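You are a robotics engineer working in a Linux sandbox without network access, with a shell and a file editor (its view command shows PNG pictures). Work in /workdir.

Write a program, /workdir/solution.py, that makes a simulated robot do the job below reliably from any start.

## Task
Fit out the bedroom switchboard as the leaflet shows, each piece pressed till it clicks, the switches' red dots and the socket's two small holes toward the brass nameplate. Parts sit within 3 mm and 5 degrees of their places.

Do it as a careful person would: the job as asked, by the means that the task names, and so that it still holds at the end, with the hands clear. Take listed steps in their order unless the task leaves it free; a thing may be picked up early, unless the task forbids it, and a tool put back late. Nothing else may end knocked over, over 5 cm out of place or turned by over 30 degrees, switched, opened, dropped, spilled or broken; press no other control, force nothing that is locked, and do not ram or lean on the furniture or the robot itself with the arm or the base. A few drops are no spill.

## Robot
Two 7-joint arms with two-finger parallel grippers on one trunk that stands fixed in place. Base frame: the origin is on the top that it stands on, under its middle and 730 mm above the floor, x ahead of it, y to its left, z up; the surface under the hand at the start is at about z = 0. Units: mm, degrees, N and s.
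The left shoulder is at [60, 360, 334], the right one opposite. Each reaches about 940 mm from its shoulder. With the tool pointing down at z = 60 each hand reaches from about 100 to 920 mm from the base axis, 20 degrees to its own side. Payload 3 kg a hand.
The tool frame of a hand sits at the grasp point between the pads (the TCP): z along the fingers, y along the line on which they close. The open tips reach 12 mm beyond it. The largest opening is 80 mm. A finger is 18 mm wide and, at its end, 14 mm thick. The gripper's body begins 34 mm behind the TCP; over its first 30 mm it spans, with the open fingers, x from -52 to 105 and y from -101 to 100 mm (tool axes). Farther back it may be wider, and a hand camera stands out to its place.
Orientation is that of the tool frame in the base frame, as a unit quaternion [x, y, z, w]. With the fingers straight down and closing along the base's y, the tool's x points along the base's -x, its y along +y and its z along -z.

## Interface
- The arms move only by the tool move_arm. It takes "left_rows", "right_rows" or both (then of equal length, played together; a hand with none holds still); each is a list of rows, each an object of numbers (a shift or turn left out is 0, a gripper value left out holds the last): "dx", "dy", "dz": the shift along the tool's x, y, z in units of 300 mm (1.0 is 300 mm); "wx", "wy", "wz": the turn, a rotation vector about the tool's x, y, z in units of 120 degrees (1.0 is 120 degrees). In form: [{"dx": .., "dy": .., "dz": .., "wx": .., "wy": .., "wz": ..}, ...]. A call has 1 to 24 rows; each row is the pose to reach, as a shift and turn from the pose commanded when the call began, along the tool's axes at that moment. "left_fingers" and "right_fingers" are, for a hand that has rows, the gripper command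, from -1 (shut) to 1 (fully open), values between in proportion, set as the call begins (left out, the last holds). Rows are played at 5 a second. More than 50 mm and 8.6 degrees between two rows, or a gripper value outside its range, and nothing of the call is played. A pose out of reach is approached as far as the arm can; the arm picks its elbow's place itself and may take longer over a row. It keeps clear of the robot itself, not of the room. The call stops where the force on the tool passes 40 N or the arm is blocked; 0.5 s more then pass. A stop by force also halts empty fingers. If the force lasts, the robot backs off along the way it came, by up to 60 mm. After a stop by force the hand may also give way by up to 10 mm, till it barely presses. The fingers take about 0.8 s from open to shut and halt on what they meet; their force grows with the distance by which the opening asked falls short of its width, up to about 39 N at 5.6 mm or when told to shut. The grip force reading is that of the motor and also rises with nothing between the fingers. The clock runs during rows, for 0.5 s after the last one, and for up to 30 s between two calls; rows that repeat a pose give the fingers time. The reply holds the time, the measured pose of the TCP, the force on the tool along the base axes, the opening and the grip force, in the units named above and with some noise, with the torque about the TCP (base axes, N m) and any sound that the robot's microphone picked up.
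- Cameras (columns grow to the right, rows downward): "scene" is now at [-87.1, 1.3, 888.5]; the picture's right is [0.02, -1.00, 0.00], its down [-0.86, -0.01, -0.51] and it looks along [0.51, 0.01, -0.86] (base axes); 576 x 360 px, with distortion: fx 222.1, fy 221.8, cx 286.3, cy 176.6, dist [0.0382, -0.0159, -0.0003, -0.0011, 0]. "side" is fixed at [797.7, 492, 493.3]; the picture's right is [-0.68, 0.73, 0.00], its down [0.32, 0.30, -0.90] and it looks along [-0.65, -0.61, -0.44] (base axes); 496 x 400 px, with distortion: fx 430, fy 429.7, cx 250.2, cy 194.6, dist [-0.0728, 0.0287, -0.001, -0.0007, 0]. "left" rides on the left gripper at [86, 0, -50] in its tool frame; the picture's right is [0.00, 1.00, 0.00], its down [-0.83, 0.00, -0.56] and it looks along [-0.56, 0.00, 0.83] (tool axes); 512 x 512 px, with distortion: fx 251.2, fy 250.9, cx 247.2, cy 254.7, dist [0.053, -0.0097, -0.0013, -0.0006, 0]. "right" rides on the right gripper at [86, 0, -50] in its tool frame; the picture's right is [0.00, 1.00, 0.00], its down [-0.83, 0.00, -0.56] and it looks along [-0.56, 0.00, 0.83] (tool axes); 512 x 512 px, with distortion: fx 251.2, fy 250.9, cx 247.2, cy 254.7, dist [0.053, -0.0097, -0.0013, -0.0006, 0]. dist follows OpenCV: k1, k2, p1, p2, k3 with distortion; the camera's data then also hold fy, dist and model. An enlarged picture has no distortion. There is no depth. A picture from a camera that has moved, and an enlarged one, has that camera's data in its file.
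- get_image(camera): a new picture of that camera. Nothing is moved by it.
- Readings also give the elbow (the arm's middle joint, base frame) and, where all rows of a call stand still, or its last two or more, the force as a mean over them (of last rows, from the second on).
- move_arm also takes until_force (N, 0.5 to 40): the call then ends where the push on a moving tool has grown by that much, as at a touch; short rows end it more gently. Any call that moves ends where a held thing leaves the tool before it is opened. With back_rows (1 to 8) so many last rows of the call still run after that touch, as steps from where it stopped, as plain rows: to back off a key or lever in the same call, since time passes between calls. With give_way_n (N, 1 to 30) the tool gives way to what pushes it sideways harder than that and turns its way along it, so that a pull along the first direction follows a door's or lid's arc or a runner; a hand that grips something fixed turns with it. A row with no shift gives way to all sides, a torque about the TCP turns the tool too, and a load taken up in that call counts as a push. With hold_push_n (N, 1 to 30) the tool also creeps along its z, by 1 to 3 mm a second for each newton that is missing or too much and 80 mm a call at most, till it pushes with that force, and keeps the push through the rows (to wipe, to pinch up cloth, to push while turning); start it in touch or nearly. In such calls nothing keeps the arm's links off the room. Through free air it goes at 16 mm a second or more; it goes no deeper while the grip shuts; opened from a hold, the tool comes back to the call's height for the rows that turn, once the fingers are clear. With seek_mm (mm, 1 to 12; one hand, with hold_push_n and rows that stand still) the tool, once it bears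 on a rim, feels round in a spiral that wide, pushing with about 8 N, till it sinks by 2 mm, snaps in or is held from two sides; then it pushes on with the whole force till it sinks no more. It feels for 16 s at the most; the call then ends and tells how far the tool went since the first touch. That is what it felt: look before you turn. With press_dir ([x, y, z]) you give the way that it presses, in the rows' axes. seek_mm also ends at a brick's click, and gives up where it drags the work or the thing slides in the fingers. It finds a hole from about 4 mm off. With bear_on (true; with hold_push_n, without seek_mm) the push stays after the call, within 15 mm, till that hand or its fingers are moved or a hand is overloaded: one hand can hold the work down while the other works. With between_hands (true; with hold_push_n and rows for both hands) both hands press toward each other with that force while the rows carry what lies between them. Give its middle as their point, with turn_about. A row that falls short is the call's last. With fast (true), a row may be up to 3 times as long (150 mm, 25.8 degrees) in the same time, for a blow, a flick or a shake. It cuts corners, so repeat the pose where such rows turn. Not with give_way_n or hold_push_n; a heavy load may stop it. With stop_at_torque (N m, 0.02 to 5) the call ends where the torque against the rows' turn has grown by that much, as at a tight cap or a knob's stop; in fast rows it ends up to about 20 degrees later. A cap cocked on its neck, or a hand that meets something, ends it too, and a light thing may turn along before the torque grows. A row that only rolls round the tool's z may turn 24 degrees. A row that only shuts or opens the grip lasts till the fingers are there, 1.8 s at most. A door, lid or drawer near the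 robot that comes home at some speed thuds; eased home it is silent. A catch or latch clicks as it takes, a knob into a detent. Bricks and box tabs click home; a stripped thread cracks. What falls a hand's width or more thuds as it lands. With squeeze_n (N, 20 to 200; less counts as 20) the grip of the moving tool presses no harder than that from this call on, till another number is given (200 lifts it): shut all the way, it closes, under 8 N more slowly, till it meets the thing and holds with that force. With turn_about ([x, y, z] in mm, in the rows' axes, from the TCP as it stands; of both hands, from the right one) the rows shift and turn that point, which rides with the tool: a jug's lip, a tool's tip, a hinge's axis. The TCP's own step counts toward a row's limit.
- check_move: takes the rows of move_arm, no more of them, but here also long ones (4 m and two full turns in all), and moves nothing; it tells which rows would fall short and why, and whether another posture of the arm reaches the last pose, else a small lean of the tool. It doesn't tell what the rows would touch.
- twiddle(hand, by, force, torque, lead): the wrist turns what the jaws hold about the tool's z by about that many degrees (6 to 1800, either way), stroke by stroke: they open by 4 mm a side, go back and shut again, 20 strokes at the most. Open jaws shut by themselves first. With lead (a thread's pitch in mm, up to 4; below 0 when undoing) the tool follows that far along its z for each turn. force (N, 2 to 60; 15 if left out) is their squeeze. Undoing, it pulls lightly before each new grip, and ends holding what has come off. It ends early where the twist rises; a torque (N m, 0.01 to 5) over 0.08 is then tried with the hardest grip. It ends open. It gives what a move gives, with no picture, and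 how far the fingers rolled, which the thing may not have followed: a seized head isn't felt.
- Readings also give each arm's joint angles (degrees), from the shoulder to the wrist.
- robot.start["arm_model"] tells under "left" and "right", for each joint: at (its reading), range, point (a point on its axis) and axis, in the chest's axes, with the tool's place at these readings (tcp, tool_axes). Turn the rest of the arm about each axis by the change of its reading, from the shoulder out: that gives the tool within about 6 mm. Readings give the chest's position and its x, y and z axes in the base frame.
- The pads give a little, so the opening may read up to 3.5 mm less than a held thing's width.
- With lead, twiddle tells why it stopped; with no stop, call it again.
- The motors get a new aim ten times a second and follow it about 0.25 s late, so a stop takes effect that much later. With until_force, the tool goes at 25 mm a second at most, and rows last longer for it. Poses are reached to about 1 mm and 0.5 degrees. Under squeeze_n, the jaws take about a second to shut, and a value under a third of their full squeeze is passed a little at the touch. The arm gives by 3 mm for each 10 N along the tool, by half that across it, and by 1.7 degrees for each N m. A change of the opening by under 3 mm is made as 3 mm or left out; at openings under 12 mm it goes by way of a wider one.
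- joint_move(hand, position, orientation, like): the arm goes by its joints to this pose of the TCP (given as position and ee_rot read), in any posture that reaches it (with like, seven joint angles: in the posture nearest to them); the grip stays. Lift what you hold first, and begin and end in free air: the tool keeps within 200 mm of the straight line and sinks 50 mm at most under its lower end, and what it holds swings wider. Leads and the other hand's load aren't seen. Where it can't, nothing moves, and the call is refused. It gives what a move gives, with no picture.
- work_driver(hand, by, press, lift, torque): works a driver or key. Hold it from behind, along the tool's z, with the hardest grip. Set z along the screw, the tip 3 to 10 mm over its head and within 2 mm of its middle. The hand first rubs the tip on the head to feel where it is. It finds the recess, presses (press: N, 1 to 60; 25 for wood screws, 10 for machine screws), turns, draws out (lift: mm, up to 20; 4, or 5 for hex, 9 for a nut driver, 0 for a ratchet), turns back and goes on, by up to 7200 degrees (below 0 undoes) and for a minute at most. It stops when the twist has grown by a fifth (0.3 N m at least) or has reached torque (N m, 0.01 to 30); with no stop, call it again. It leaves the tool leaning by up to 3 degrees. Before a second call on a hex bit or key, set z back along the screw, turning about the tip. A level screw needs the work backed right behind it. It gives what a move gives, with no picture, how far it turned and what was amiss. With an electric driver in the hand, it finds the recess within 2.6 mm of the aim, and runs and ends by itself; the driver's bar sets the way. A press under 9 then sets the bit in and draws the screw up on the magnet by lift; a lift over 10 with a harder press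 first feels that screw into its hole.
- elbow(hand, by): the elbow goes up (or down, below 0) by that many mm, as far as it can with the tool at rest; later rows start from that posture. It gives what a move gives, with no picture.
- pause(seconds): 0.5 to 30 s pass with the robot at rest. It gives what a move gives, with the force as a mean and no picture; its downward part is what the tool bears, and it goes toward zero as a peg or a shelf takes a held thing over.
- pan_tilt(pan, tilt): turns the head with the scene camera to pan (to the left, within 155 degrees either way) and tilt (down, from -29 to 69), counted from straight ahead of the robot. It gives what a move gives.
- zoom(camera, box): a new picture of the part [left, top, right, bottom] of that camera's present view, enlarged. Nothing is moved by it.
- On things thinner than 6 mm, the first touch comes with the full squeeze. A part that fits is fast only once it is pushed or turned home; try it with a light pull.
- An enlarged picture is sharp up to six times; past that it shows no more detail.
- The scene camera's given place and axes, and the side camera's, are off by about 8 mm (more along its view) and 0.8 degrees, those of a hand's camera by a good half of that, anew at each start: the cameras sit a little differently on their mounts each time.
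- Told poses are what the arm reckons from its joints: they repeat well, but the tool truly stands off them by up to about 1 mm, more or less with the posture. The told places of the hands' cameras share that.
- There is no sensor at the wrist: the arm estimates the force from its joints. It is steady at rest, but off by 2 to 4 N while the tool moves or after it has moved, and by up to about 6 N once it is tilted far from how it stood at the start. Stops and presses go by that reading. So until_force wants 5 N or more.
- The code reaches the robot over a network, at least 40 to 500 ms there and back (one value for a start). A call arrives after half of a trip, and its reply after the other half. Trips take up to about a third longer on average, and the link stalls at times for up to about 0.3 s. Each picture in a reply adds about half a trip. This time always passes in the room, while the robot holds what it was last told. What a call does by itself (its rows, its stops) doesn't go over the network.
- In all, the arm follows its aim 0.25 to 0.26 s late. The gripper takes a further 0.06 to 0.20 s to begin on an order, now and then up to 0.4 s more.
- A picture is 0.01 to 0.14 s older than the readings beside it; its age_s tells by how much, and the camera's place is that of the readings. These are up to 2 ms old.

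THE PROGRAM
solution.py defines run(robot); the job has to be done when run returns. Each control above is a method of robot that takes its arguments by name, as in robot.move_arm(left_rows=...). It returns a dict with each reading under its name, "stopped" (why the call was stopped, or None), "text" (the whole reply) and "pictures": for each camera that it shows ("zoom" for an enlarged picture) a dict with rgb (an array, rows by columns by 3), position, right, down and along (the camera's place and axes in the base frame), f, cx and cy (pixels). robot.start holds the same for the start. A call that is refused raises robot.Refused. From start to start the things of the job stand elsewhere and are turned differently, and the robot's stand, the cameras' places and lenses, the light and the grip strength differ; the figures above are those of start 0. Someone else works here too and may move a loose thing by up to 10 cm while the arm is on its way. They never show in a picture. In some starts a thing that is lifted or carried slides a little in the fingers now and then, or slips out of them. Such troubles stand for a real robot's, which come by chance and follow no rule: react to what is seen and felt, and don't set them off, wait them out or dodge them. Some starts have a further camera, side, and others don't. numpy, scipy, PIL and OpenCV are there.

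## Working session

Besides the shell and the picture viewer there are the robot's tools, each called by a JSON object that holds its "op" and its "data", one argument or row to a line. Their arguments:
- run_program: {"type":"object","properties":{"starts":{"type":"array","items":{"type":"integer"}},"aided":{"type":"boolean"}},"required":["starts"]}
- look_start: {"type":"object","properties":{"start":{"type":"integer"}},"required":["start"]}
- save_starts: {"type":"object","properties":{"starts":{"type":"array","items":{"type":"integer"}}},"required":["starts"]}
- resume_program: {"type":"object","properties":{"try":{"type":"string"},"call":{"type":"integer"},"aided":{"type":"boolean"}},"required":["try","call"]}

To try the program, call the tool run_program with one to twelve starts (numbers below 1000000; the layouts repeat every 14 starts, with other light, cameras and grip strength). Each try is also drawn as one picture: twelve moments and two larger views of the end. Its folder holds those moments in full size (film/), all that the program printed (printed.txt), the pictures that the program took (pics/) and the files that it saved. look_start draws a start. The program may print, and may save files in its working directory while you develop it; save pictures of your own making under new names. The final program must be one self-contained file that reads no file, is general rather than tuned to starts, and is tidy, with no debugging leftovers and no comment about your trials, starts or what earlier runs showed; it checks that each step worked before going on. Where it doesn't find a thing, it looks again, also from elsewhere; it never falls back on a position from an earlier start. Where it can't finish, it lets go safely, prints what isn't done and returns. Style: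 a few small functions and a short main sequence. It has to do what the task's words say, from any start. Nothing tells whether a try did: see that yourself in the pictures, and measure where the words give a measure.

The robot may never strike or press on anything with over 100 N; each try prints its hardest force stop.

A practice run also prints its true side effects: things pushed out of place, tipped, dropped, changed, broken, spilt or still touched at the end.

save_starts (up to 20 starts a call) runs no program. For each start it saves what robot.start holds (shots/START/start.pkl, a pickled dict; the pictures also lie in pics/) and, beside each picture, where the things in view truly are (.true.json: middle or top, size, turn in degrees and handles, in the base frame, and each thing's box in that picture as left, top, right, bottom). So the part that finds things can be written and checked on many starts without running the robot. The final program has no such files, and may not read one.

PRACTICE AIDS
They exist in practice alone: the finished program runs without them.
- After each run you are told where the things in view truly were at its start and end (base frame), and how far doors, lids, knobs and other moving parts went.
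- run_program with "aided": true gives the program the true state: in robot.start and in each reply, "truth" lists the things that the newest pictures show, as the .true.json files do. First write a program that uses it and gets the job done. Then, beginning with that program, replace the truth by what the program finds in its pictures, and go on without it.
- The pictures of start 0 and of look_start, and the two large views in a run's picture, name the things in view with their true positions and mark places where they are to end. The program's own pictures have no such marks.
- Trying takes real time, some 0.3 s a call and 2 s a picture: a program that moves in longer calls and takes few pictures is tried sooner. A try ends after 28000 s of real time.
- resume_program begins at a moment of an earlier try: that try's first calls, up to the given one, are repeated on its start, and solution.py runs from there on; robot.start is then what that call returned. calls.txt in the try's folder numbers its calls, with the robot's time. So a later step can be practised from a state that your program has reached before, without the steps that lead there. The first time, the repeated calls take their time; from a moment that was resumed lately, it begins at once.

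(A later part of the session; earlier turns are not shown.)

```bash
cd /workdir; cat src/c_vision.py src/d_arm.py
```

```text
# ---------------------------------------------------------------- seeing

def camera_pose(picture):
    axes = np.c_[picture["right"], picture["down"], picture["along"]]
    return rigid(Rotation.from_matrix(axes), picture["position"])


def tone(rgb):
    return np.sqrt(np.float32(rgb) / 255)


class View:
    """An undistorted picture, its camera, and the solids in the way (base frame)."""

    def __init__(self, picture, mount, hand):
        self.image = cv2.GaussianBlur(tone(picture["rgb"]), (0, 0), 1.0)
        self.f, self.centre = picture["f"], np.array([picture["cx"], picture["cy"]])
        self.told = camera_pose(picture)
        self.camera = self.told @ mount
        self.hand, self.blockers = hand, list(hand)

    def past(self, blockers, points):
        """The view with those of these blockers that may hide any of the points."""
        view, pixels = copy(self), self.pixels(points)
        low, high = pixels.min(0) - self.f / 10, pixels.max(0) + self.f / 10
        spans = {shape: self.pixels(shape.points) for shape in blockers if shape.planes is not None}
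        view.blockers = [shape for shape, span in spans.items() if all(span.min(0) < high) and all(span.max(0) > low)]
        return view

    def pixels(self, points, camera=None):
        seen = apply(inv(self.camera if camera is None else camera), points)
        return self.f * seen[..., :2] / np.maximum(seen[..., 2:], 5) + self.centre

    def on_level(self, pixel, z):
        ray = self.camera[:3, :3] @ np.r_[(pixel - self.centre) / self.f, 1]
        return self.camera[:3, 3] + ray * (z - self.camera[2, 3]) / ray[2]

    def sample(self, pixels):
        return cv2.remap(self.image, np.float32(pixels), None, cv2.INTER_LINEAR, borderMode=cv2.BORDER_REPLICATE)

    def inside(self, pixels):
        return ((pixels > 6) & (pixels < np.array(self.image.shape[1::-1]) - 7)).all(-1)


def hidden(points, eye, planes):
    """Which of the points lie behind the convex solid, seen from the eye?"""
    ends = points + unit(eye - points)
    a = planes[:, :3] @ eye + planes[:, 3] - 0.25
    b = ends @ planes[:, :3].T + planes[:, 3] - 0.25
    t = a / np.where(a == b, 1e-9, a - b)
    return np.where(a >= b, t, 0).max(1).clip(0) < np.where(a < b, t, 1).min(1).clip(max=1)


def rim(view, shape, T):
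    """Evenly spaced points (thing's frame) on a shape's outline, with their outward normals."""
    ahead = apply(inv(view.camera) @ T, shape.points)[:, 2] - 15
    if ahead.max() < 5:
        return np.zeros((0, 3)), np.zeros((0, 2))
    a, b = np.nonzero((ahead[:, None] > 0) & (ahead < 0))
    t = (ahead[a] / (ahead[a] - ahead[b]))[:, None]
    points = np.vstack([shape.points[ahead > 0], shape.points[a] * (1 - t) + shape.points[b] * t])
    corners, depth = view.pixels(apply(T, points)), apply(inv(view.camera) @ T, points)[:, 2]
    a = cv2.convexHull(np.float32(corners), returnPoints=False)[:, 0]
    b = np.roll(a, -1)
    side = corners[b] - corners[a]
    length = norm(side, axis=1) + 1e-9
    run = np.r_[0, np.cumsum(length)]
    number = int(np.clip(run[-1] / 7, 16, 1500))
    along = (np.arange(number) + 0.5) * run[-1] / number
    k = np.searchsorted(run, along) - 1
    t = (along - run[k]) / length[k]
    t = (t * depth[a[k]] / (t * depth[a[k]] + (1 - t) * depth[b[k]]))[:, None]
    return points[a[k]] * (1 - t) + points[b[k]] * t, side[k, ::-1] * (1, -1) / length[k, None]


def outline(view, shapes, T):
    """The visible outline: points (thing's frame), normals in the picture, and whose they are."""
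    rims = [(*rim(view, shape, T), k) for k, shape in enumerate(shapes) if shape.weight]
    points, normals = (np.vstack([r[i] for r in rims]) for i in (0, 1))
    owner = np.concatenate([np.full(len(r[0]), r[2]) for r in rims])
    eye = view.camera[:3, 3]
    seen = view.inside(view.pixels(apply(T, points)))
    for k, shape in enumerate(shapes):
        if shape.planes is not None:
            test = seen & (owner != k)
            seen[test] = ~hidden(points[test], apply(inv(T), eye), shape.planes)
    for shape in view.blockers:
        if shape.planes is not None:
            seen[seen] = ~hidden(apply(T, points[seen]), eye, shape.planes)
    return points[seen], normals[seen], owner[seen]


@dataclass
class Match:
    """Points of an outline and the picture's edges next to them."""
    points: np.ndarray
    normals: np.ndarray
    owner: np.ndarray
    edges: np.ndarray
    weight: np.ndarray
    scale: float            # pixels per mm

    def gaps(self, view, T, camera=None):
        return ((view.pixels(apply(T, self.points), camera) - self.edges) * self.normals).sum(1) / self.scale


def match(view, shapes, T, reach):
    """Find the best edge within `reach` mm across each point of the outline."""
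    points, normals, owner = outline(view, shapes, T)
    if len(points) < 12:
        raise Setback("too little of the thing is in view")
    pixels = view.pixels(apply(T, points))
    scale = view.f / np.median(apply(inv(view.camera) @ T, points)[:, 2])
    span = max(3, int(reach * scale))
    steps = np.arange(-span - 2, span + 3)
    lines = pixels[:, None] + steps[:, None] * normals[:, None]
    profile = sum(view.sample(lines + k * normals[:, None, ::-1] * (1, -1)) for k in (-2, 0, 2)) / 3
    slope = profile[:, 2:] - profile[:, :-2]
    strength = norm(slope, axis=2)
    strength[np.array([s.shade for s in shapes])[owner, None] * slope.sum(2) > 0] *= 0.2
    before, at, after = strength[:, :-2], strength[:, 1:-1], strength[:, 2:]
    merit = (at >= np.maximum(np.maximum(before, after), 0.02)) * at / (at + 0.06)
    best = np.arange(len(points)), (merit * np.exp(-(steps[2:-2] / span) ** 2)).argmax(1)
    shift = (before - after)[best] / (2 * (before - 2 * at + after)[best] - 1e-9)
    edges = pixels + (steps[2:-2][best[1]] + shift.clip(-0.5, 0.5))[:, None] * normals
    weight = merit[best] * np.array([s.weight for s in shapes])[owner]
    return Match(points, normals, owner, edges, weight, scale)


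def tint_gap(seen, colour):
    """How far a good part of the seen tones is from a paint's hue, allowing for glare."""
    paints = tone([np.add(colour, glare * np.subtract(255, colour)) for glare in (0, 0.15, 0.3, 0.5)])
    return np.quantile(norm(unit(seen)[:, None] - unit(paints), axis=2).min(1), 0.35)


def support(view, shapes, T):
    """From 0 to 1: how well the picture bears out the thing, each of its marks included."""
    m = match(view, shapes, T, 1.5)
    good = (m.weight > 0) & (abs(m.gaps(view, T)) < max(0.5, 1.2 / m.scale))
    inner = view.sample((m.edges - max(2, 1.3 * m.scale) * m.normals)[None])[0]
    scores = [good.mean()]
    for k, shape in enumerate(shapes):
        own = m.owner == k
        if shape.mark and own.sum() >= 8:
            scores += [good[own].mean() + 0.2, 1.6 - 5 * tint_gap(inner[own], shape.colour)]
    return min(scores)


def refine(view, shapes, guess, slack, axes, start):
    """Shift and turn the guess, by about `slack` along and about `axes`, till its outline meets the edges."""
    def moved(x):
        return axes @ twist(x * slack) @ inv(axes) @ guess

    x = start / slack
    for reach in np.geomspace(np.clip(slack[:3].max(), 1.5, 4), 0.8, 6):
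        m = match(view, shapes, moved(x), reach)
        gaps = m.gaps(view, moved(x))
        rates = np.array([m.gaps(view, moved(x + nudge)) - gaps for nudge in 0.01 * np.eye(6)]) / 0.01
        step = np.zeros(6)
        for tolerance in reach / np.array([1, 2, 3, 4]):
            weight = m.weight ** 2 / (1 + ((gaps + step @ rates) / tolerance) ** 2)
            weight *= (1500 * m.scale / view.f) ** 2 / (weight.sum() + 1e-9)
            step = -np.linalg.solve(rates * weight @ rates.T + np.eye(6), rates * weight @ gaps + x)
        x = x + step
    return moved(x)


def fit(view, shapes, guess, slack, axes=None):
    """The best supported pose near the guess, and its support."""
    view, slack = view.past(view.blockers, cloud(shapes, guess)), np.array(slack, float)
    axes = pose(*apply(guess, cloud(shapes).mean(0))) if axes is None else axes
    ladders = [5 * np.arange(-(size // 5), size // 5 + 1) for size in slack]
    best = guess, 0.0
    for start in sorted(product(*ladders), key=lambda start: norm(start / slack))[:49]:
        try:
            T = refine(view, shapes, guess, slack, axes, np.array(start))
            best = max(best, (T, support(view, shapes, T)), key=lambda found: found[1])
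        except Setback:
            continue
        if best[1] > 0.88:
            break
    return best


def best_fit(view, shapes, guesses, variants, slack):
    """The best of the fits from several guesses, each in several variants; the first where they are as good."""
    best = None, -1
    for guess, variant in product(guesses, variants):
        found = fit(view, shapes, guess @ variant, slack)
        best = found if found[1] > best[1] + 0.03 else best
        if best[1] > 0.93:
            break
    return best


def traits(image):
    """Mostly hue, which shadows leave alone, and a little brightness."""
    length = norm(image, axis=2, keepdims=True) + 0.05
    return np.float32(np.dstack([image / length, 0.2 * length]))


def sketch(view, shapes, T, middle, ground, shrink):
    """The thing as it would look round that pixel on a rim of ground, and the mask of what is drawn."""
    corners = [(view.pixels(apply(T, shape.points)) - middle) / shrink for shape in shapes]
    half = abs(np.vstack(corners)).max(0).astype(int) + 4
    size = 2 * half + 1
    paint, mask = np.full((*3 * size[::-1], 3), ground, np.uint8), np.zeros(size[::-1], np.uint8)
    eye = (inv(T) @ view.camera)[2, 3]
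    for k in np.argsort([-abs(shape.points[:, 2].mean() - eye) for shape in shapes], kind="stable"):
        heights = apply(T, shapes[k].points)[:, 2]
        spots, top = np.int32(3 * (corners[k] + half + 0.5)), heights >= heights.max() - 6
        cv2.fillConvexPoly(mask, cv2.convexHull(spots // 3), 1)
        cv2.fillConvexPoly(paint, cv2.convexHull(spots), np.multiply(shapes[k].colour, 0.55))
        cv2.fillConvexPoly(paint, cv2.convexHull(spots[top]), shapes[k].colour)
    paint = cv2.GaussianBlur(cv2.resize(tone(paint), size, interpolation=cv2.INTER_AREA), (0, 0), 0.6)
    return traits(paint), np.float32(cv2.dilate(mask, np.ones((5, 5), np.uint8)))


def sightings(view, shapes, rest, ground, number, span):
    """The likeliest poses, with their scores, of a thing that lies as `rest` somewhere in the view."""
    points = cloud(shapes, rest)
    middle = points.min(0) + np.ptp(points, axis=0) * (0.5, 0.5, 0.85)
    shrink, step = (4, 4) if np.ptp(points) > 150 else (max(2, round(view.f / 250)), 15)
    image = traits(cv2.resize(view.image, None, fx=1 / shrink, fy=1 / shrink, interpolation=cv2.INTER_AREA))
    pad, tile = 150, int(0.52 * view.f / shrink)
    scores, yaws = np.full(image.shape[:2], -1.0), np.zeros(image.shape[:2])
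    image = cv2.copyMakeBorder(image, pad, pad, pad, pad, cv2.BORDER_REPLICATE)

    def placed(pixel, yaw):
        return pose(*view.on_level(pixel, middle[2]), yaw) @ pose(*-middle) @ rest

    for row, column, yaw in product(range(0, len(scores), tile), range(0, len(scores.T), tile), range(0, span, step)):
        best = scores[row:row + tile, column:column + tile]
        pixel = shrink * (np.array([column, row]) + np.array(best.shape[::-1]) / 2)
        paint, mask = sketch(view, shapes, placed(pixel, yaw), pixel, ground, shrink)
        top, left = np.array([row, column]) + pad - np.array(mask.shape) // 2
        crop = image[top:top + len(mask) + len(best) - 1, left:left + len(mask.T) + len(best.T) - 1]
        score = np.nan_to_num(cv2.matchTemplate(crop, paint, cv2.TM_CCOEFF_NORMED, mask=mask), posinf=0, neginf=0)
        yaws[row:row + tile, column:column + tile][score > best] = yaw
        np.maximum(best, score, out=best)
    found = []
    for _ in range(number):
        row, column = np.unravel_index(scores.argmax(), scores.shape)
        found.append((scores[row, column], placed(shrink * np.array([column + 0.5, row + 0.5]) - 0.5, yaws[row, column])))
        cv2.circle(scores, (int(column), int(row)), 9, -1, -1)
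    return found
# ---------------------------------------------------------------- the arms

TRAVEL = 135                            # height of the grasp point on its way across the table
CAMERA = (86, 0, -50)                   # a hand camera's place in the tool's frame
PLAIN = [0, -20, 0, 145, 0, 55, 0]      # joint angles of an arm that holds its hand straight ahead


def hand_shapes(opening):
    tips = [block(18, 14, -11, 12, y=side * (opening / 2 + 7.5)) for side in (-1, 1)]
    roots = [np.vstack([block(19, 11, -11, -11, y=side * (opening / 2 + 9)),
                        block(22, 22, -45, -45, y=side * (opening / 2 + 20))]) for side in (-1, 1)]
    return [Shape(points, BLACK) for points in tips + roots + [block(64, 200, -100, -36.5)]]


def upright(T):
    """The hand swung to point straight down from where its wrist is at T."""
    shift = -207 * T[:2, 2]
    return hand_pose(*T[:2, 3] + shift, max(T[2, 3], TRAVEL + 0.6 * norm(shift)), heading(T))


class Arm:
    def __init__(self, robot, side):
        self.robot, self.side, self.sign = robot, side, 1 if side == "left" else -1
        start = robot.start
        self.shoulder = np.add(start["chest position"], start["arm_model"][side]["point"][0])
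        self.offset = np.eye(4)                             # from the told tool pose to where the camera puts it
        self.read(start)
        self.aim = self.at                                  # the pose last commanded
        self.lens = start["pictures"][side]
        self.eye = inv(self.at) @ camera_pose(self.lens)    # the camera in the tool's frame
        self.eye[:3, 3] = CAMERA
        self.mount = np.eye(4)                              # how the camera truly sits, from that
        self.fingers = 1.0                                  # the gripper command
        self.refused = []                                   # poses that turned out to be beyond it
        self.parked = self.clicked = self.calibrated = False

    def read(self, reply):
        self.at = self.offset @ rigid(Rotation.from_quat(reply[self.side + "_ee_rot"]), reply[self.side + "_position"])
        self.opening = reply[self.side + "_width"]
        self.force = np.array(reply[self.side + "_contact_force"])
        self.joints = np.array(reply[self.side + "_joint angles"])

    def rows(self, poses):
        steps = [untwist(inv(self.aim) @ T) / np.repeat([300, 120], 3) for T in poses]
        return {self.side + "_rows": [dict(zip(("dx", "dy", "dz", "wx", "wy", "wz"), s.tolist())) for s in steps]}

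    def play(self, poses, opening=None, **options):
        """Pass through these poses; True if nothing stopped the hand."""
        if opening is not None:
            self.fingers = float(np.clip(opening / 40 - 1, -1, 1))
        self.parked = False
        for leg in (poses[k:k + 24] for k in range(0, len(poses), 24)):
            reply = self.robot.move_arm(**self.rows(leg), **{self.side + "_fingers": self.fingers}, **options)
            self.read(reply)
            self.clicked |= any(sound in str(reply.get("heard")) for sound in ("snap", "click"))
            if reply["stopped"] or "out of reach" in reply["text"] and not near(self.at, leg[-1], 3, 1.5):
                self.aim = self.at
                return False
            self.aim = leg[-1]
        return True

    def glide(self, poses, opening=None, **options):
        """The same with nothing to push against, so that the next move makes up for the arm's sag."""
        free = self.play(poses, opening, **options)
        self.aim = pose(*(self.at - self.aim)[:3, 3]) @ self.aim
        return free

    def swing(self, T):
        """The hand's heading from its arm's direction, within what the wrist can turn, and that direction."""
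        out = T[:2, 3] - self.shoulder[:2]
        bearing = np.degrees(np.arctan2(out[1], out[0]))
        low = -226 if self.sign > 0 else -134
        return (heading(T) - bearing - low) % 360 + low, bearing

    def wrist(self, T):
        """The arm's level direction, and how far out along it and how far above the shoulder the wrist is."""
        flange = T[:3, 3] - 207 * T[:3, 2] - self.shoulder
        out = unit(flange * (1, 1, 0))
        wrist = flange - 88 * unit(out - (out @ T[:3, 2]) * T[:3, 2])
        return out, wrist @ out, wrist[2]

    def reaches(self, T):
        """Is the pose within reach, short of where the fingers point along the forearm?"""
        out, far, high = self.wrist(T)
        outward = np.degrees(np.arcsin(T[:3, 2] @ out))
        return (far > 222 and np.hypot(far, high) < 690 and outward < max(2, 0.13 * (far - 330))
                and -190 < self.sign * self.swing(T)[0] < 100 and not any(near(T, R, 40, 10) for R in self.refused))

    def path(self, A, B, step=40):
        """Poses from A to B that keep the wrist off the shoulder and within its turn."""
        turn = sum(self.swing(B)) - sum(self.swing(A))
        rest = untwist(inv(A) @ pose(yaw=-turn) @ B)[3:]
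        room = min(self.wrist(A)[1], self.wrist(B)[1], 230)

        def on_way(t):
            T = pose(yaw=t * turn) @ A @ twist(np.r_[0, 0, 0, t * rest])
            T[:3, 3] = (1 - t) * A[:3, 3] + t * B[:3, 3]
            out, far, _ = self.wrist(T)
            return pose(*out * max(0, room - far)) @ T

        times = np.linspace(0, 1, 60)
        poses = [on_way(t) for t in times]
        gaps = [untwist(inv(P) @ Q) for P, Q in zip(poses, poses[1:])]
        run = np.cumsum([0] + [max(norm(g[:3]) / step, norm(g[3:]) / 7) for g in gaps])
        marks = np.linspace(0, run[-1], int(run[-1]) + 2)[1:-1]
        return [on_way(t) for t in np.interp(marks, run, times)] + [B]

    def way(self, A, B):
        """Up from A, across with the fingers straight down, and down to B."""
        up, over = (raised(T, max(0, TRAVEL - T[2, 3])) for T in (A, B))
        stops = [A, up, upright(up), upright(over), over, B]
        return sum((self.path(P, Q) for P, Q in zip(stops, stops[1:]) if not near(P, Q, 1, 1)), []) + [B]

    def manages(self, *stops):
        """Ask the robot whether the hand can travel to these poses in turn; the first that it can't is noted."""
        ways = [self.way(A, B) for A, B in zip((self.aim, *stops), stops)]
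        poses = [way[k] for way in ways for k in np.linspace(0, len(way) - 1, 24 // len(ways), dtype=int)]
        if "fall short" not in self.robot.check_move(**self.rows(poses))["text"]:
            return True
        if len(stops) == 1 or self.manages(*stops[:-1]):
            self.refused.append(stops[-1])
        return False

    def travel(self, T, opening=None):
        if not self.glide(self.way(self.aim, T), opening) or not near(self.at, T, 12, 3):
            raise Setback(f"the {self.side} hand did not get where it was sent")

    def feel(self, T, force=8, step=5):
        """Go straight to T, gently; False if the hand met something on the way."""
        return self.glide(self.path(self.aim, T, step) + [T], until_force=force)

    def settle(self, T):
        """Bring the hand to a pose close by, as exactly as it goes."""
        self.glide(self.path(self.aim, T, 4) + [T] * 2)
        for _ in range(4):
            if not near(self.at, T, 0.6, 0.3):
                self.glide([self.aim @ twist(untwist(inv(self.at) @ T) / 2)] * 2)

    def seek(self):
        """Feel round in a small spiral for the hole below."""
        self.glide([self.aim] * 2, hold_push_n=8, seek_mm=3, press_dir=(-self.aim[2, :3]).tolist())

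    def unwind(self):
        """Up, and by the joints into a plain posture."""
        self.play(self.path(self.aim, raised(self.aim, 300 - self.aim[2, 3])))
        position = [self.shoulder[0] + 360, self.shoulder[1], 330]
        self.read(self.robot.joint_move(hand=self.side, position=position, orientation=[0, 1, 0, 0], like=PLAIN))
        self.aim = self.at

    def park(self):
        """Out to the side; an arm that doesn't get there, or gets there twisted, is unwound first."""
        if self.parked:
            return
        T = hand_pose(self.shoulder[0] + 200, self.shoulder[1] + self.sign * 330, 260, self.sign * 30)
        with suppress(Setback):
            self.travel(T)
        if not near(self.at, T, 12, 3) or abs(self.joints[[2, 4]]).max() > 70:
            with suppress(self.robot.Refused):
                self.unwind()
            self.travel(T)
        self.parked = True

    def grip(self, opening):
        """Open the fingers that wide, or shut them on something."""
        if not any(self.play([self.aim] * 5, opening) and self.opening > opening - 3 for _ in range(3)):
            raise Setback(f"the {self.side} fingers are hindered")

    def look(self, points=None, margin=8):
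        """A picture enlarged on these points (base frame), or all that the camera sees."""
        size = np.array(self.lens["rgb"].shape[1::-1])
        low, high = np.zeros(2), size
        if points is not None:
            seen = apply(inv(self.at @ self.eye @ self.mount), points)
            pixels = self.lens["f"] * seen[:, :2] / seen[:, 2:].clip(20) + (self.lens["cx"], self.lens["cy"])
            pad = margin * self.lens["f"] / max(np.median(seen[:, 2]), 20)
            low, high = (pixels.min(0) - pad).clip(0, size), (pixels.max(0) + pad).clip(0, size)
        side = min(max(*(high - low), 86), *size)
        corner = ((low + high - side) / 2).clip(0, size - side)
        reply = self.robot.zoom(camera=self.side, box=np.r_[corner, corner + side].tolist())
        picture = reply["pictures"]["zoom"]
        shift = pose(*picture["position"] - apply(self.at, CAMERA))
        self.offset, self.at, self.aim = shift @ self.offset, shift @ self.at, shift @ self.aim
        return View(picture, self.mount, [s.moved(self.at) for s in hand_shapes(self.opening)])
```

```bash
cd /workdir; cat src/e_plan.py
```

```text
# ---------------------------------------------------------------- planning

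CELL = 2            # the table is mapped in square cells, rows along y and columns along x
PLAN = np.dstack(np.meshgrid(np.arange(-100, 800, CELL), np.arange(-800, 800, CELL)))


def cells(points):
    return np.int32(np.round((points[:, :2] - PLAN[0, 0]) / CELL)).clip(0, np.array(PLAN.shape[1::-1]) - 1)


def under(heights, points):
    return heights[tuple(cells(points).T[::-1])]


def ground_seen(view):
    """Heights of the trays (green, 8 mm thick) and of the leaflet (white, leaning back) in a view."""
    pixels = view.pixels(np.dstack([PLAN, np.full(PLAN.shape[:2], 4)]))
    red, green, blue = (view.sample(pixels) * view.inside(pixels)[..., None]).transpose(2, 0, 1)
    heights = np.zeros(PLAN.shape[:2], np.float32)
    for blob in blobs(green > 1.12 * red, 5, 3000):
        cv2.fillConvexPoly(heights, cv2.convexHull(blob), 8)
    for blob in blobs((blue > 0.86 * red) & (green < 1.05 * red) & (PLAN[..., 0] > 420) & (heights == 0), 21, 3000):
        x, y, width, length = cv2.boundingRect(blob)
        if length * CELL > 150:
            heights[y:y + length, x:] = 1.5 * CELL * np.arange(len(heights.T) - x) + 15
    return heights


def strays(view, ground):
    """The outlines (base frame) of colourless patches on the table and trays that no known thing accounts for."""
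    red, green, _ = view.image.transpose(2, 0, 1)
    hue = (green - red) / (green + red + 0.02)
    plain = np.uint8(abs(hue - np.median(hue[hue < -0.03]) - 0.09) < 0.045)     # halfway from the wood to the mats
    for shape in view.blockers:
        corners = cv2.convexHull(np.int32(view.pixels(shape.points)))
        cv2.polylines(cv2.fillConvexPoly(plain, corners, 0), [corners], True, 0, 5)
    pixels = view.pixels(np.dstack([PLAN, np.full(PLAN.shape[:2], 22)]))
    plain = cv2.remap(plain, np.float32(pixels), None, cv2.INTER_NEAREST) & view.inside(pixels)
    table = (abs(PLAN - (330, 0)) < (250, 560)).all(2) & (norm(abs(PLAN) - (40, 360), axis=2) > 100)
    found = blobs(plain & table & (cv2.dilate(ground, np.ones((15, 15))) <= 8), 5, 150)
    return [np.c_[PLAN[0, 0] + CELL * blob[:, 0], np.full(len(blob), 22)] for blob in found]


def blobs(mask, thinnest, least):
    mask = cv2.morphologyEx(np.uint8(mask), cv2.MORPH_CLOSE, np.ones((3, 3)))
    mask = cv2.morphologyEx(mask, cv2.MORPH_OPEN, np.ones((thinnest, thinnest)))
    outlines = cv2.findContours(mask, cv2.RETR_EXTERNAL, cv2.CHAIN_APPROX_SIMPLE)[0]
    return [blob for blob in outlines if cv2.contourArea(blob) * CELL ** 2 > least]


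def relief(heights, shapes):
    """The map of heights with these shapes on it."""
    for shape in shapes:
        patch = np.zeros_like(heights)
        cv2.fillConvexPoly(patch, cv2.convexHull(cells(shape.points)), shape.points[:, 2].max())
        heights = np.maximum(heights, patch)
    return cv2.dilate(heights, np.ones((3, 3)))


def lattice(*spans, pitch=5):
    return np.array(list(product(*(np.linspace(a, b, int((b - a) / pitch) + 2) for a, b in spans))))


FINGER = np.vstack([lattice((-9, 9), (0, 14), (-11, 12)), lattice((-11, 11), (4, 26), (-34, -11))])
BODY = np.vstack([lattice((-32, 32), (-101, 101), (-34, -34)), lattice((-32, 32), (-101, 101), (-100, -40), pitch=12),
                  lattice((-52, 105), (-22, 22), (-34, -34)), lattice((-52, 105), (-22, 22), (-75, -40), pitch=12),
                  lattice((-55, 55), (-55, 55), (-260, -110), pitch=25)])

# How a piece is held: its grip's middle, how low the finger tips may be at the seat, the width for each heading.
WIDE, NARROW = {0: 45, 90: 45, 180: 45, 270: 45}, {0: 45, 90: 22.3, 180: 45, 270: 22.3}
HANDLES = {"socket": (26, 22, WIDE), "regulator": (26, 22, WIDE), "indicator": (26, 22, NARROW),
           "bell": (26, 22, NARROW), "switch": (26, 22, NARROW), "frame": (4.5, 1.8, {0: 60, 180: 60}),
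           "knob": (8, 2.5, dict.fromkeys(range(0, 360, 30), 29.7)),
           "light": (26, 24, {0: 24.2, 90: 36.2, 180: 24.2, 270: 36.2})}
# The cost of holding a piece off its middle, toward the camera: that is how an end of the frame comes into view.
SHIFTS = {"frame": {28: 0, 50: 2, 0: 4}, "socket": {0: 0, 12: 3, -12: 3}, "regulator": {0: 0, 12: 3, -12: 3}}
LEANS = {"switch": 15, "knob": 30, "light": 55}     # how far the hand may lean as it seats a piece (else 22.5)
SPARE = 14                                          # how much wider than a piece the fingers open


@dataclass(eq=False)
class Grip:
    arm: Arm
    tool: np.ndarray        # the tool's pose in the piece's frame
    width: float
    cost: float
    seating: float          # the further cost of seating the piece with it; None where that can't be


@dataclass(eq=False)
class Place:
    pose: np.ndarray
    cost: float = 0
    is_seat: bool = False


def grips(kind, arms):
    (height, floor, widths), shifts = HANDLES[kind], SHIFTS.get(kind, {0: 0})
    found = []
    for arm, yaw, lean, shift in product(arms, widths, np.arange(-180, 180, 7.5), shifts):
        frame = pose(yaw=yaw) @ hand_pose(-shift, 0, height, 0, lean)
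        cost = shifts[shift] + (widths[yaw] < 25) * (9 if kind == "light" else 1)
        for back in (4, 9, 14) if abs(lean) > 30 else (4,):
            found.append(Grip(arm, frame @ pose(z=-back), widths[yaw], cost + 0.2 * (back - 4), None))
        if abs(lean) < 56:
            back = 12 + (floor - height + 9 * abs(np.sin(np.radians(lean)))) / np.cos(np.radians(lean))
            seating = (lean / 15) ** 2 if abs(lean) <= LEANS.get(kind, 22.5) else None
            found.append(Grip(arm, frame @ pose(z=-back), widths[yaw], cost + 0.3, seating))
    return found


def workable(grip, place, shapes, heights, arms):
    """Can the hand hold the piece at that place and open there, touching nothing else?"""
    tool = place.pose @ grip.tool
    if not grip.arm.reaches(tool):
        return False
    finger = FINGER + (0, (grip.width + SPARE) / 2, 0)
    fingers, body = apply(tool, np.vstack([finger, finger * (1, -1, 1)])), apply(tool, BODY)
    if (fingers[:, 2] < under(heights, fingers) + 1).any() or (body[:, 2] < under(heights, body) + 5).any():
        return False
    for arm in arms:
        if norm(body[:, :2] - arm.shoulder[:2], axis=1).min() < (92 if arm is grip.arm else 125):
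            return False
    own = apply(inv(place.pose), body)
    return not any((own @ s.planes[:, :3].T + s.planes[:, 3] < 2).all(1).any() for s in shapes if s.planes is not None)


def route(start, goals, stopovers, choices, shapes, heights, arms):
    """The cheapest chain of place, grip, place, ... from the start to a goal, and its cost."""
    order, reached = count(), set()
    queue = [(0, next(order), [Place(start)])]
    while queue:
        cost, _, chain = heappop(queue)
        last = chain[-1]
        pair = chain[-2:] if isinstance(last, Place) else chain[:-3:-1]
        if last in reached or len(chain) > 1 and not workable(*pair, shapes, heights, arms):
            continue
        reached.add(last)
        if last in goals:
            return cost, chain
        for step in choices if isinstance(last, Place) else goals + stopovers:
            grip, place = (step, last) if isinstance(last, Place) else (last, step)
            steep = -place.pose[2, :3] @ grip.tool[:3, 2]
            level = abs(place.pose[2, :3] @ grip.tool[:3, 1]) < (0.2 if len(chain) > 1 else 0.4)
            if step not in reached and level and steep > 0.53 and not (place.is_seat and grip.seating is None):
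                extra = step.cost + 10 * (1 - steep) + (grip.seating if place.is_seat else 0)
                heappush(queue, (cost + extra, next(order), chain + [step]))
    return np.inf, None
```

```bash
cd /workdir; cat src/f_job.py
```

```text
# ---------------------------------------------------------------- the job

# From where the table is looked over: the two trays first.
LOOKOUTS = ((370, 290), (380, -360), (370, -30), (300, 120), (300, -180), (420, 480), (420, -520))


@dataclass(eq=False)
class Piece:
    kind: str
    pose: np.ndarray

    def stands(self):
        return tilt(self.pose) < 6

    def distance(self, other):
        return norm(apply(self.pose, middle(self.kind)) - apply(other.pose, middle(other.kind)))


@dataclass
class Load:
    """What a hand holds."""
    kind: str
    grip: Grip
    pose: np.ndarray        # the piece in the tool's frame
    origin: np.ndarray      # where it last lay, or is being put down

    def tool_for(self, T):
        return T @ inv(self.pose)

    def where(self):
        return self.grip.arm.at @ self.pose

    def above(self, T):
        return (self.where() - T)[2, 3]


class Job:
    def __init__(self, robot):
        self.arms = [Arm(robot, "left"), Arm(robot, "right")]
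        self.grips = {kind: grips(kind, self.arms) for kind in SHAPES}
        self.ground = np.zeros(PLAN.shape[:2], np.float32)
        self.board = None       # the switchboard's pose
        self.loose = []         # the pieces that have been found and not yet fitted
        self.done = 0           # how many of STEPS are done
        self.load = None        # what a hand holds
        self.surveys = 0        # how often the table has been looked over
        self.sure = False       # whether things lie as they were last seen

    def use(self, arm):
        for other in self.arms:
            if other is not arm:
                other.park()
        return arm

    def scene(self, without=None):
        """The shapes of the board and of the loose pieces, in the base frame."""
        things = [(SHAPES[piece.kind], piece.pose) for piece in self.loose if piece is not without]
        return [shape.moved(T) for shapes, T in things + [(board_shapes(self.done), self.board)] for shape in shapes]

    # ------------------------------------------------------------ finding things

    def lookout(self, x, y):
        """A wide view from above, each survey from a little elsewhere."""
        arm, aside = self.use(self.arms[int(y < -100)]), (-1, 0, 1)[self.surveys % 3]
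        arm.travel(hand_pose(x, y + 45 * aside, 250, 15 * aside, 20), 80)
        return arm, arm.look()

    def look(self, arm, points, margin, without=None):
        """A close view, in which the things already found hide what lies behind them."""
        view = arm.look(points, margin)
        view.blockers += self.scene(without)
        return view

    def find_board(self):
        shapes = board_shapes(self.done)
        for x, y in ((370, -30), (340, 110), (340, -170), (430, -30)):
            arm, view = self.lookout(x, y)
            slack, sure = (6, 6, 4, 1, 1, 2), 0
            if self.board is not None:
                T, sure = fit(view, shapes, self.board, slack)
            if sure < 0.85:
                guesses = [T for _, T in sightings(view, shapes, pose(), WOOD, 3, 360)]
                T, sure = best_fit(view, shapes, guesses, turns(0, 180), slack)
                T, sure = best_fit(arm.look(cloud(shapes, T)), shapes, [T], turns(0, 180), slack)
            if sure > 0.7:
                self.board = pose(*T[:2, 3], 0, heading(T))
                return view
        raise Setback("the switchboard was not found")

    def calibrate(self, arm):
        """Work out how the hand's camera sits from views of the board with the hand turned."""
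        shapes, seen = board_shapes(self.done), []

        def misfit(x):
            T = pose(x[6], x[7], 0, x[8])
            gaps = [m.weight * m.gaps(view, T, view.told @ twist(x[:6])) for view, m in seen]
            return np.concatenate(gaps + [0.1 * x[:3], 0.5 * x[3:6]])

        x = np.r_[np.zeros(6), self.board[:2, 3], heading(self.board)]
        self.use(arm)
        for ahead, z, yaw, lean in ((130, 200, 0, 20), (70, 160, 55, 0), (50, 150, 115, 0), (50, 150, 180, 0)):
            arm.travel(hand_pose(self.board[0, 3] + ahead, self.board[1, 3], z, -arm.sign * yaw, lean), 80)
            view = arm.look(cloud(shapes, self.board), 15)
            T, sure = fit(view, shapes, self.board, (15, 15, 4, 1, 1, 2))
            if sure > 0.8:
                seen.append((view, match(view, shapes, T, 1)))
                x = least_squares(misfit, x, loss="soft_l1", f_scale=0.3).x
                arm.mount, self.board = twist(x[:6]), pose(x[6], x[7], 0, x[8])
        if len(seen) < 3 or np.median(abs(misfit(x))) > 0.25:
            arm.mount = np.eye(4)
            raise Setback(f"the {arm.side} camera could not be calibrated")
        arm.calibrated = True

    def missing(self, kind):
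        return sum(k == kind for k, _ in STEPS[self.done:]) - sum(piece.kind == kind for piece in self.loose)

    def is_new(self, piece):
        known = self.loose + [Piece(kind, self.board @ seat) for kind, seat in STEPS[:self.done]]
        return all(piece.distance(other) > 14 for other in known if (other.kind == "frame") == (piece.kind == "frame"))

    def note(self, found, least=0.68):
        """Of these pieces, with how sure each is, keep the surest that are missing; upright ones are surer."""
        for sure, piece in sorted(found, key=lambda option: -option[0] - 0.05 * option[1].stands()):
            if sure > least and self.missing(piece.kind) and self.is_new(piece):
                self.loose.append(piece)

    def confirm(self, arm, view, kind, guesses, sway):
        """Look closely at the guesses that the view bears out best."""
        shapes, slack = SHAPES[kind], (3, 3, 2 + sway, sway, sway, 6)
        slides = sorted(range(-36, 37, 6), key=abs) if kind == "frame" else [0]
        fits = [best_fit(view, shapes, [T @ pose(x) for x in slides], ALIKE[kind], slack)
                for T in guesses if self.is_new(Piece(kind, T))]
        found = []
        for T, sure in sorted(fits, key=lambda option: -option[1])[:self.missing(kind) + 3]:
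            if sure > 0.45 and sum(surety > 0.85 for surety, _ in found) < self.missing(kind):
                T, sure = best_fit(self.look(arm, cloud(shapes, T), 12), shapes, [T], ALIKE[kind], slack)
                found.append((sure, Piece(kind, T)))
        self.note(found)

    def identify(self, arm, points, level, ground):
        """How each missing small piece would best fit what lies at these points, any way up."""
        view, found = self.look(arm, points, 25), []
        for kind in (kind for kind in SHAPES if kind != "frame" and self.missing(kind)):
            shapes = SHAPES[kind]
            seen = [option for rest in rests(kind) for option in sightings(view, shapes, raised(rest, level), ground, 2, 360)]
            guesses = [T for _, T in sorted(seen, key=lambda option: -option[0]) if self.is_new(Piece(kind, T))]
            fits = [best_fit(view, shapes, [T], ALIKE[kind], (4, 4, 4, 4, 4, 4)) for T in guesses[:5]]
            fits.sort(key=lambda option: -option[1])
            if fits and 0.35 < fits[0][1] < 0.85:       # it may lean on something
                fits += [fit(view, shapes, T, (4, 4, 4, 15, 15, 4)) for T, _ in fits[:2]]
            found += [(sure, Piece(kind, T)) for T, sure in fits]
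        return found

    def search_standing(self, arm, view, earlier):
        """Look for the pieces where they stood before; the first time, as they are laid out on the trays."""
        for kind in filter(self.missing, SHAPES):
            guesses = [piece.pose for piece in earlier if piece.kind == kind and piece.stands()]
            if not earlier:
                seen = sightings(view, SHAPES[kind], pose(z=8 + STAND.get(kind, 0)), MAT, self.missing(kind) + 3, 180)
                guesses = [T for score, T in seen if score > 0.35]
            self.confirm(arm, view, kind, guesses, 1)

    def search_strayed(self, arm, view):
        """Look for pieces that have been moved or have fallen."""
        for level, ground in ((14, MAT), (2, WOOD)):
            if self.missing("frame"):
                seen = sightings(view, SHAPES["frame"], pose(z=level), ground, 4, 180)
                self.confirm(arm, view, "frame", [T for _, T in seen], 4)
        known = None
        while known != len(self.loose) and any(map(self.missing, SHAPES.keys() - {"frame"})):
            known, view.blockers, found = len(self.loose), view.hand + self.scene(), []
            for points in strays(view, self.ground):
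                on_tray = under(self.ground, points).mean() > 4
                found += self.identify(arm, points, *((8, MAT) if on_tray else (0, WOOD)))
            self.note(found)

    def search_board(self):
        """Look for pieces that have come to lie on the switchboard."""
        arm, _ = self.lookout(self.board[0, 3] + 90, self.board[1, 3])
        for (level, ground), x in product(((55, CREAM), (18, MAHOGANY)), (-90, 0, 90)):
            self.note(self.identify(arm, apply(self.board, block(70, 90, level, level + 20, x)), level, ground), 0.8)

    def survey(self):
        """Find the board and the pieces that are still to be fitted, the next of them in its seat too."""
        self.surveys += 1
        self.let_go()
        for arm in self.arms[::-1]:
            if not arm.calibrated:
                self.find_board()
                self.calibrate(arm)
        earlier, self.loose = self.loose, []
        view = self.find_board()
        self.ground = ground_seen(view)
        if earlier:
            kind, seat = STEPS[self.done]
            seats = [raised(self.board @ seat, dz) for dz in range(0, ENTRY.get(kind, 20) + 1, 5)]
            self.confirm(self.arms[0], view, kind, seats, 2)
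        for k, (x, y) in enumerate(LOOKOUTS[:3] + LOOKOUTS):
            if k < 2 or any(map(self.missing, SHAPES)):
                arm, view = self.lookout(x, y)
                view.blockers += self.scene()
                self.ground = np.maximum(self.ground, ground_seen(view))
                self.search_standing(arm, view, earlier) if k < 3 else self.search_strayed(arm, view)
        if self.missing(STEPS[self.done][0]):
            self.search_board()
        self.sure = True

    # ------------------------------------------------------------ choosing a move

    def spots(self, kind, lie, heights, cost):
        """Free, flat places in front of the board where a piece that lies so may be set down."""
        found, points = [], cloud(SHAPES[kind], lie)
        footprint = lattice(*zip(points.min(0)[:2] - 12, points.max(0)[:2] + 12), (0, 0))
        for x, y, turn in product((310, 345, 380), range(-240, 300, 60), (0, 90, 180, 270)):
            T = pose(x, y, 0, heading(self.board) + turn)
            below = under(heights, apply(T, footprint))
            if np.ptp(below) == 0 and below[0] <= (8 if y > 0 else 0):      # the right tray has holders on it
                found.append(Place(raised(T, below[0]) @ lie, cost + abs(x - 345) / 70 + abs(y - self.board[1, 3]) / 200))
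        return found

    def plan(self, piece, seats=None):
        """The cost and first move of bringing a piece to a seat, else more nearly upright; without seats, away."""
        kind, heights = piece.kind, relief(self.ground, self.scene(piece))
        lies = [rest @ turn for rest in rests(kind) for turn in turns(0, 180)]
        lie = max(lies, key=lambda T: T[2, :3] @ piece.pose[2, :3])
        spots = [] if kind == "light" and tilt(lie) == 0 else self.spots(kind, lie, heights, 7)

        def way_to(goals):
            return route(piece.pose, goals, spots, self.grips[kind], SHAPES[kind], heights, self.arms)

        cost, chain = way_to(seats or [spot for spot in spots if piece.distance(Piece(kind, spot.pose)) > 150])
        if seats and not chain:
            lies = [grounded(kind, Rotation.from_euler(axis, sign * angle, degrees=True))
                    for angle, axis, sign in product(np.arange(0, tilt(lie) - 50, 7.5), "xy", (1, -1))]
            cost, chain = way_to([spot for T in lies for spot in self.spots(kind, T, heights, 20 + tilt(T) / 2)])
        return cost, chain and (piece, chain[1], chain[2])

    def next_move(self):
        """The piece to take, the grip, and the place to bring it to."""
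        kind, seat = STEPS[self.done]
        seats = [Place(self.board @ seat @ turn, 0, True) for turn in SAME[kind]]
        wanted = [piece for piece in self.loose if piece.kind == kind]
        wanted = [piece for piece in wanted if apply(piece.pose, middle(kind))[2] > 47] or wanted   # on the board
        if not wanted:
            raise Setback(f"no {kind} was found")
        for piece in wanted:
            if norm((piece.pose - seats[0].pose)[:3, 3]) < 3:       # it is in, so it is pressed but never pulled
                seats = [Place(piece.pose, 0, True) for seat in seats if near(piece.pose, seat.pose, 3, 10)]
                if not seats:
                    raise Setback(f"the {kind} sits the wrong way round")
        _, move = min((self.plan(piece, seats) for piece in wanted), key=lambda option: option[0])
        gaps = {other: min(other.distance(piece) for piece in wanted) for other in self.loose}
        for neighbour in sorted(gaps, key=gaps.get):
            if move is None and 0 < gaps[neighbour] < 110:
                _, move = self.plan(neighbour)
        if move is None:
            raise Setback(f"no hand can get at the {kind}")
        return move

    def advance(self):
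        """Make one move; a grip that fails is less likely to be chosen again."""
        for arm in self.arms:
            arm.refused.clear()
        for _ in range(12):
            piece, grip, place = self.next_move()
            if self.use(grip.arm).manages(piece.pose @ grip.tool, place.pose @ grip.tool):
                break
        else:
            raise Setback(f"the {piece.kind} is out of reach")
        try:
            if self.pick(piece, grip):
                (self.insert if place.is_seat else self.set_down)(place.pose)
        except Setback:
            for other in self.grips[piece.kind]:
                other.cost += 1.5 * (other.arm is grip.arm and near(other.tool, grip.tool, 10, 20))
            raise

    # ------------------------------------------------------------ handling

    def pick(self, piece, grip):
        """Take the piece up; False if it lies so differently that the move has to be planned anew."""
        arm, shapes, planned = self.use(grip.arm), SHAPES[piece.kind], piece.pose
        arm.clicked, sway = False, 0.5 if tilt(planned) < 3 else 3
        arm.travel(raised(piece.pose @ grip.tool, 65), grip.width + SPARE)
        for height, slack in ((65, (6, 6, 4, sway, sway, 4)), (7, (2, 2, 3, sway, sway, 2))):
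            if height < 65 and not arm.feel(raised(piece.pose @ grip.tool, height)):
                raise Setback(f"the hand met something on its way down to the {piece.kind}")
            view = self.look(arm, cloud(shapes, piece.pose), 12, piece)
            piece.pose, sure = best_fit(view, shapes, [piece.pose], ALIKE[piece.kind], slack)
            if sure < 0.6:
                raise Setback(f"the {piece.kind} is not where it was")
            if not near(piece.pose, planned, 15, 15):
                return False
        if not arm.feel(piece.pose @ grip.tool):
            raise Setback(f"the hand met something beside the {piece.kind}")
        if not near(arm.at, piece.pose @ grip.tool, 1.2, 1):
            arm.settle(piece.pose @ grip.tool)
        held = inv(arm.at) @ piece.pose
        self.load = Load(piece.kind, grip, pose(y=-(held @ grip.tool)[1, 3]) @ held, piece.pose)
        self.loose.remove(piece)
        arm.grip(0)
        self.check_load(self.look(arm, cloud(shapes, piece.pose), 10), (1, 1, 1, 1, 0.5, 2))
        return True

    def check_load(self, view, slack=(1, 0.3, 1, 0.3, 1, 0.3)):
        """See how the piece sits in the fingers now."""
        load, arm = self.load, self.load.grip.arm
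        if abs(arm.opening + 1 - load.grip.width) > 4:
            raise Setback(f"the {load.kind} is not between the fingers")
        T, sure = fit(view, SHAPES[load.kind], load.where(), slack, arm.at)
        if sure < 0.8:
            slid, surer = fit(view, SHAPES[load.kind], load.where(), (10, 0.5, 10, 0.5, 10, 0.5), arm.at)
            if surer > sure + 0.1 and near(slid, load.where(), 18, 18):
                T, sure = slid, surer
        if sure < 0.5:
            raise Setback(f"the {load.kind} does not sit in the fingers as it should")
        load.pose = inv(arm.at) @ T
        if not near(load.pose, inv(load.grip.tool), 8, 12):
            raise Setback(f"the {load.kind} has slid too far in the fingers")

    def check_board(self, view, seat, shapes, slack):
        """See where the switchboard is now, past these shapes; gives the seat's pose."""
        view = copy(view)
        view.blockers = view.hand + shapes
        T, sure = fit(view, board_shapes(self.done), self.board, slack, self.board @ seat)
        if sure < 0.6:
            raise Setback("the switchboard is not where it was")
        self.board = T
        return T @ seat

    def release(self):
        load, arm = self.load, self.load.grip.arm
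        arm.grip(min(max(arm.opening, load.grip.width) + SPARE, 80))
        self.load = None
        self.loose.append(Piece(load.kind, load.origin))
        arm.glide(arm.path(arm.aim, raised(arm.aim, 45), 12))
        return self.loose[-1]

    def set_down(self, T):
        load, arm = self.load, self.load.grip.arm
        arm.travel(load.tool_for(raised(T, 45)))
        load.origin = T
        self.check_load(arm.look(cloud(SHAPES[load.kind], load.where()), 10))
        if arm.feel(load.tool_for(raised(T, 4))):
            arm.feel(load.tool_for(raised(T, -4)), 6, 1.5)
        self.release()
        self.sure = any(abs(tilt(T) - tilt(rest)) < 1 for rest in rests(load.kind))     # else it settles by itself

    def line_up(self, seat, slack):
        """One picture of the held piece and the board below it; gives the seat's pose."""
        load, held = self.load, SHAPES[self.load.kind]
        view = self.look(load.grip.arm, np.vstack([cloud(held, load.where()), cloud(held, self.board @ seat)]), 22)
        self.check_load(view)
        return self.check_board(view, seat, [shape.moved(load.where()) for shape in held], slack)

    def insert(self, T):
        load, arm = self.load, self.load.grip.arm
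        seat, entry = inv(self.board) @ T, ENTRY.get(load.kind, 20)
        if near(load.where(), T, entry - 3, 4):
            return self.press(seat)
        arm.travel(load.tool_for(raised(T, 90 - T[2, 3])))
        T = self.line_up(seat, (5, 5, 2, 0.3, 0.3, 1.5))
        for _ in range(4):
            arm.glide(arm.path(arm.aim, load.tool_for(raised(T, max(entry + 5, load.above(T)))), 5))
            arm.feel(load.tool_for(raised(T, entry + 4)))
            T = self.line_up(seat, (2, 2, 1, 0.3, 0.3, 1))
            arm.settle(load.tool_for(raised(T, entry + 2)))
            print('   entry', untwist(inv(T) @ load.where()))
            for force in (10, 14):
                if not arm.clicked and load.above(T) > entry - 3:
                    arm.feel(raised(arm.aim, 2.5 - load.above(T)), force, 2)
                    print('   in', untwist(inv(T) @ load.where()))
            if not arm.clicked and load.above(T) > entry - 3 and load.kind in ENTRY:
                arm.seek()
                print('   sought', untwist(inv(T) @ load.where()), arm.force)
            if arm.clicked or load.above(T) < entry - 3:
                return self.press(seat)
        raise Setback(f"the {load.kind} would not go in")

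    def press(self, seat):
        """Push till the piece clicks, let go, and see that it sits."""
        load, arm, shapes = self.load, self.load.grip.arm, SHAPES[self.load.kind]
        T, free = self.board @ seat, True
        while free and not arm.clicked and (arm.aim @ load.pose)[2, 3] > T[2, 3] - 18:
            free = arm.play([raised(arm.aim, -dz) for dz in (1, 2, 2)])
            print('   press', round(load.above(T), 1), arm.force, arm.clicked)
        if free and not arm.clicked and arm.force[2] < 10:
            raise Setback(f"the {load.kind} met no seat")
        arm.play([raised(arm.aim, max(0, (arm.at - arm.aim)[2, 3]))])
        load.origin = load.where()
        piece = self.release()
        view = self.look(arm, cloud(shapes, T), 25, piece)
        T = self.check_board(view, seat, [shape.moved(T) for shape in shapes], (10, 10, 1, 0.3, 0.3, 2))
        seen, sure = max((fit(view, shapes, T, (1, 1, z, 1, 1, 1)) for z in (0.5, 3)), key=lambda option: option[1])
        proud = (seen - T)[2, 3]
        print('   seated', untwist(inv(T) @ seen), sure)
        heard = arm.clicked and sure > 0.45 and (proud < 2.5 or sure < 0.75)
        if not (heard or not free and sure > 0.6 and proud < 0.8):      # no click: it may have clicked before
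            raise Setback(f"the {load.kind} did not click home")
        self.loose.remove(piece)
        self.done += 1

    def let_go(self):
        """Put back whatever a hand still holds, or else down where it is, and take both hands aside."""
        load = self.load
        if load is not None:
            arm = load.grip.arm
            if arm.opening > 5 and not near(load.where(), load.origin, 5, 5):
                with suppress(Setback):
                    arm.travel(load.tool_for(raised(load.origin, 25)))
                arm.feel(raised(arm.aim, 10 - arm.aim[2, 3]), 6, 2)
            self.release()
        for arm in self.arms:
            arm.park()


def run(robot):
    job, failed = Job(robot), []
    for arm in job.arms:
        arm.play(arm.path(arm.aim, raised(arm.aim, 50)))
    for _ in range(80):
        if job.done == len(STEPS) or failed.count(job.done) == 7:
            break
        try:
            if not job.sure:
                job.survey()
            job.advance()
        except (Setback, robot.Refused) as setback:
            print(f"Setback: {setback}.")
            failed.append(job.done)
            job.sure = False
    with suppress(Setback, robot.Refused):
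        job.let_go()
    left = [kind for kind, _ in STEPS[job.done:]]
    print(f"Not fitted: {', '.join(left)}." if left else "The switchboard is fitted out.")
```

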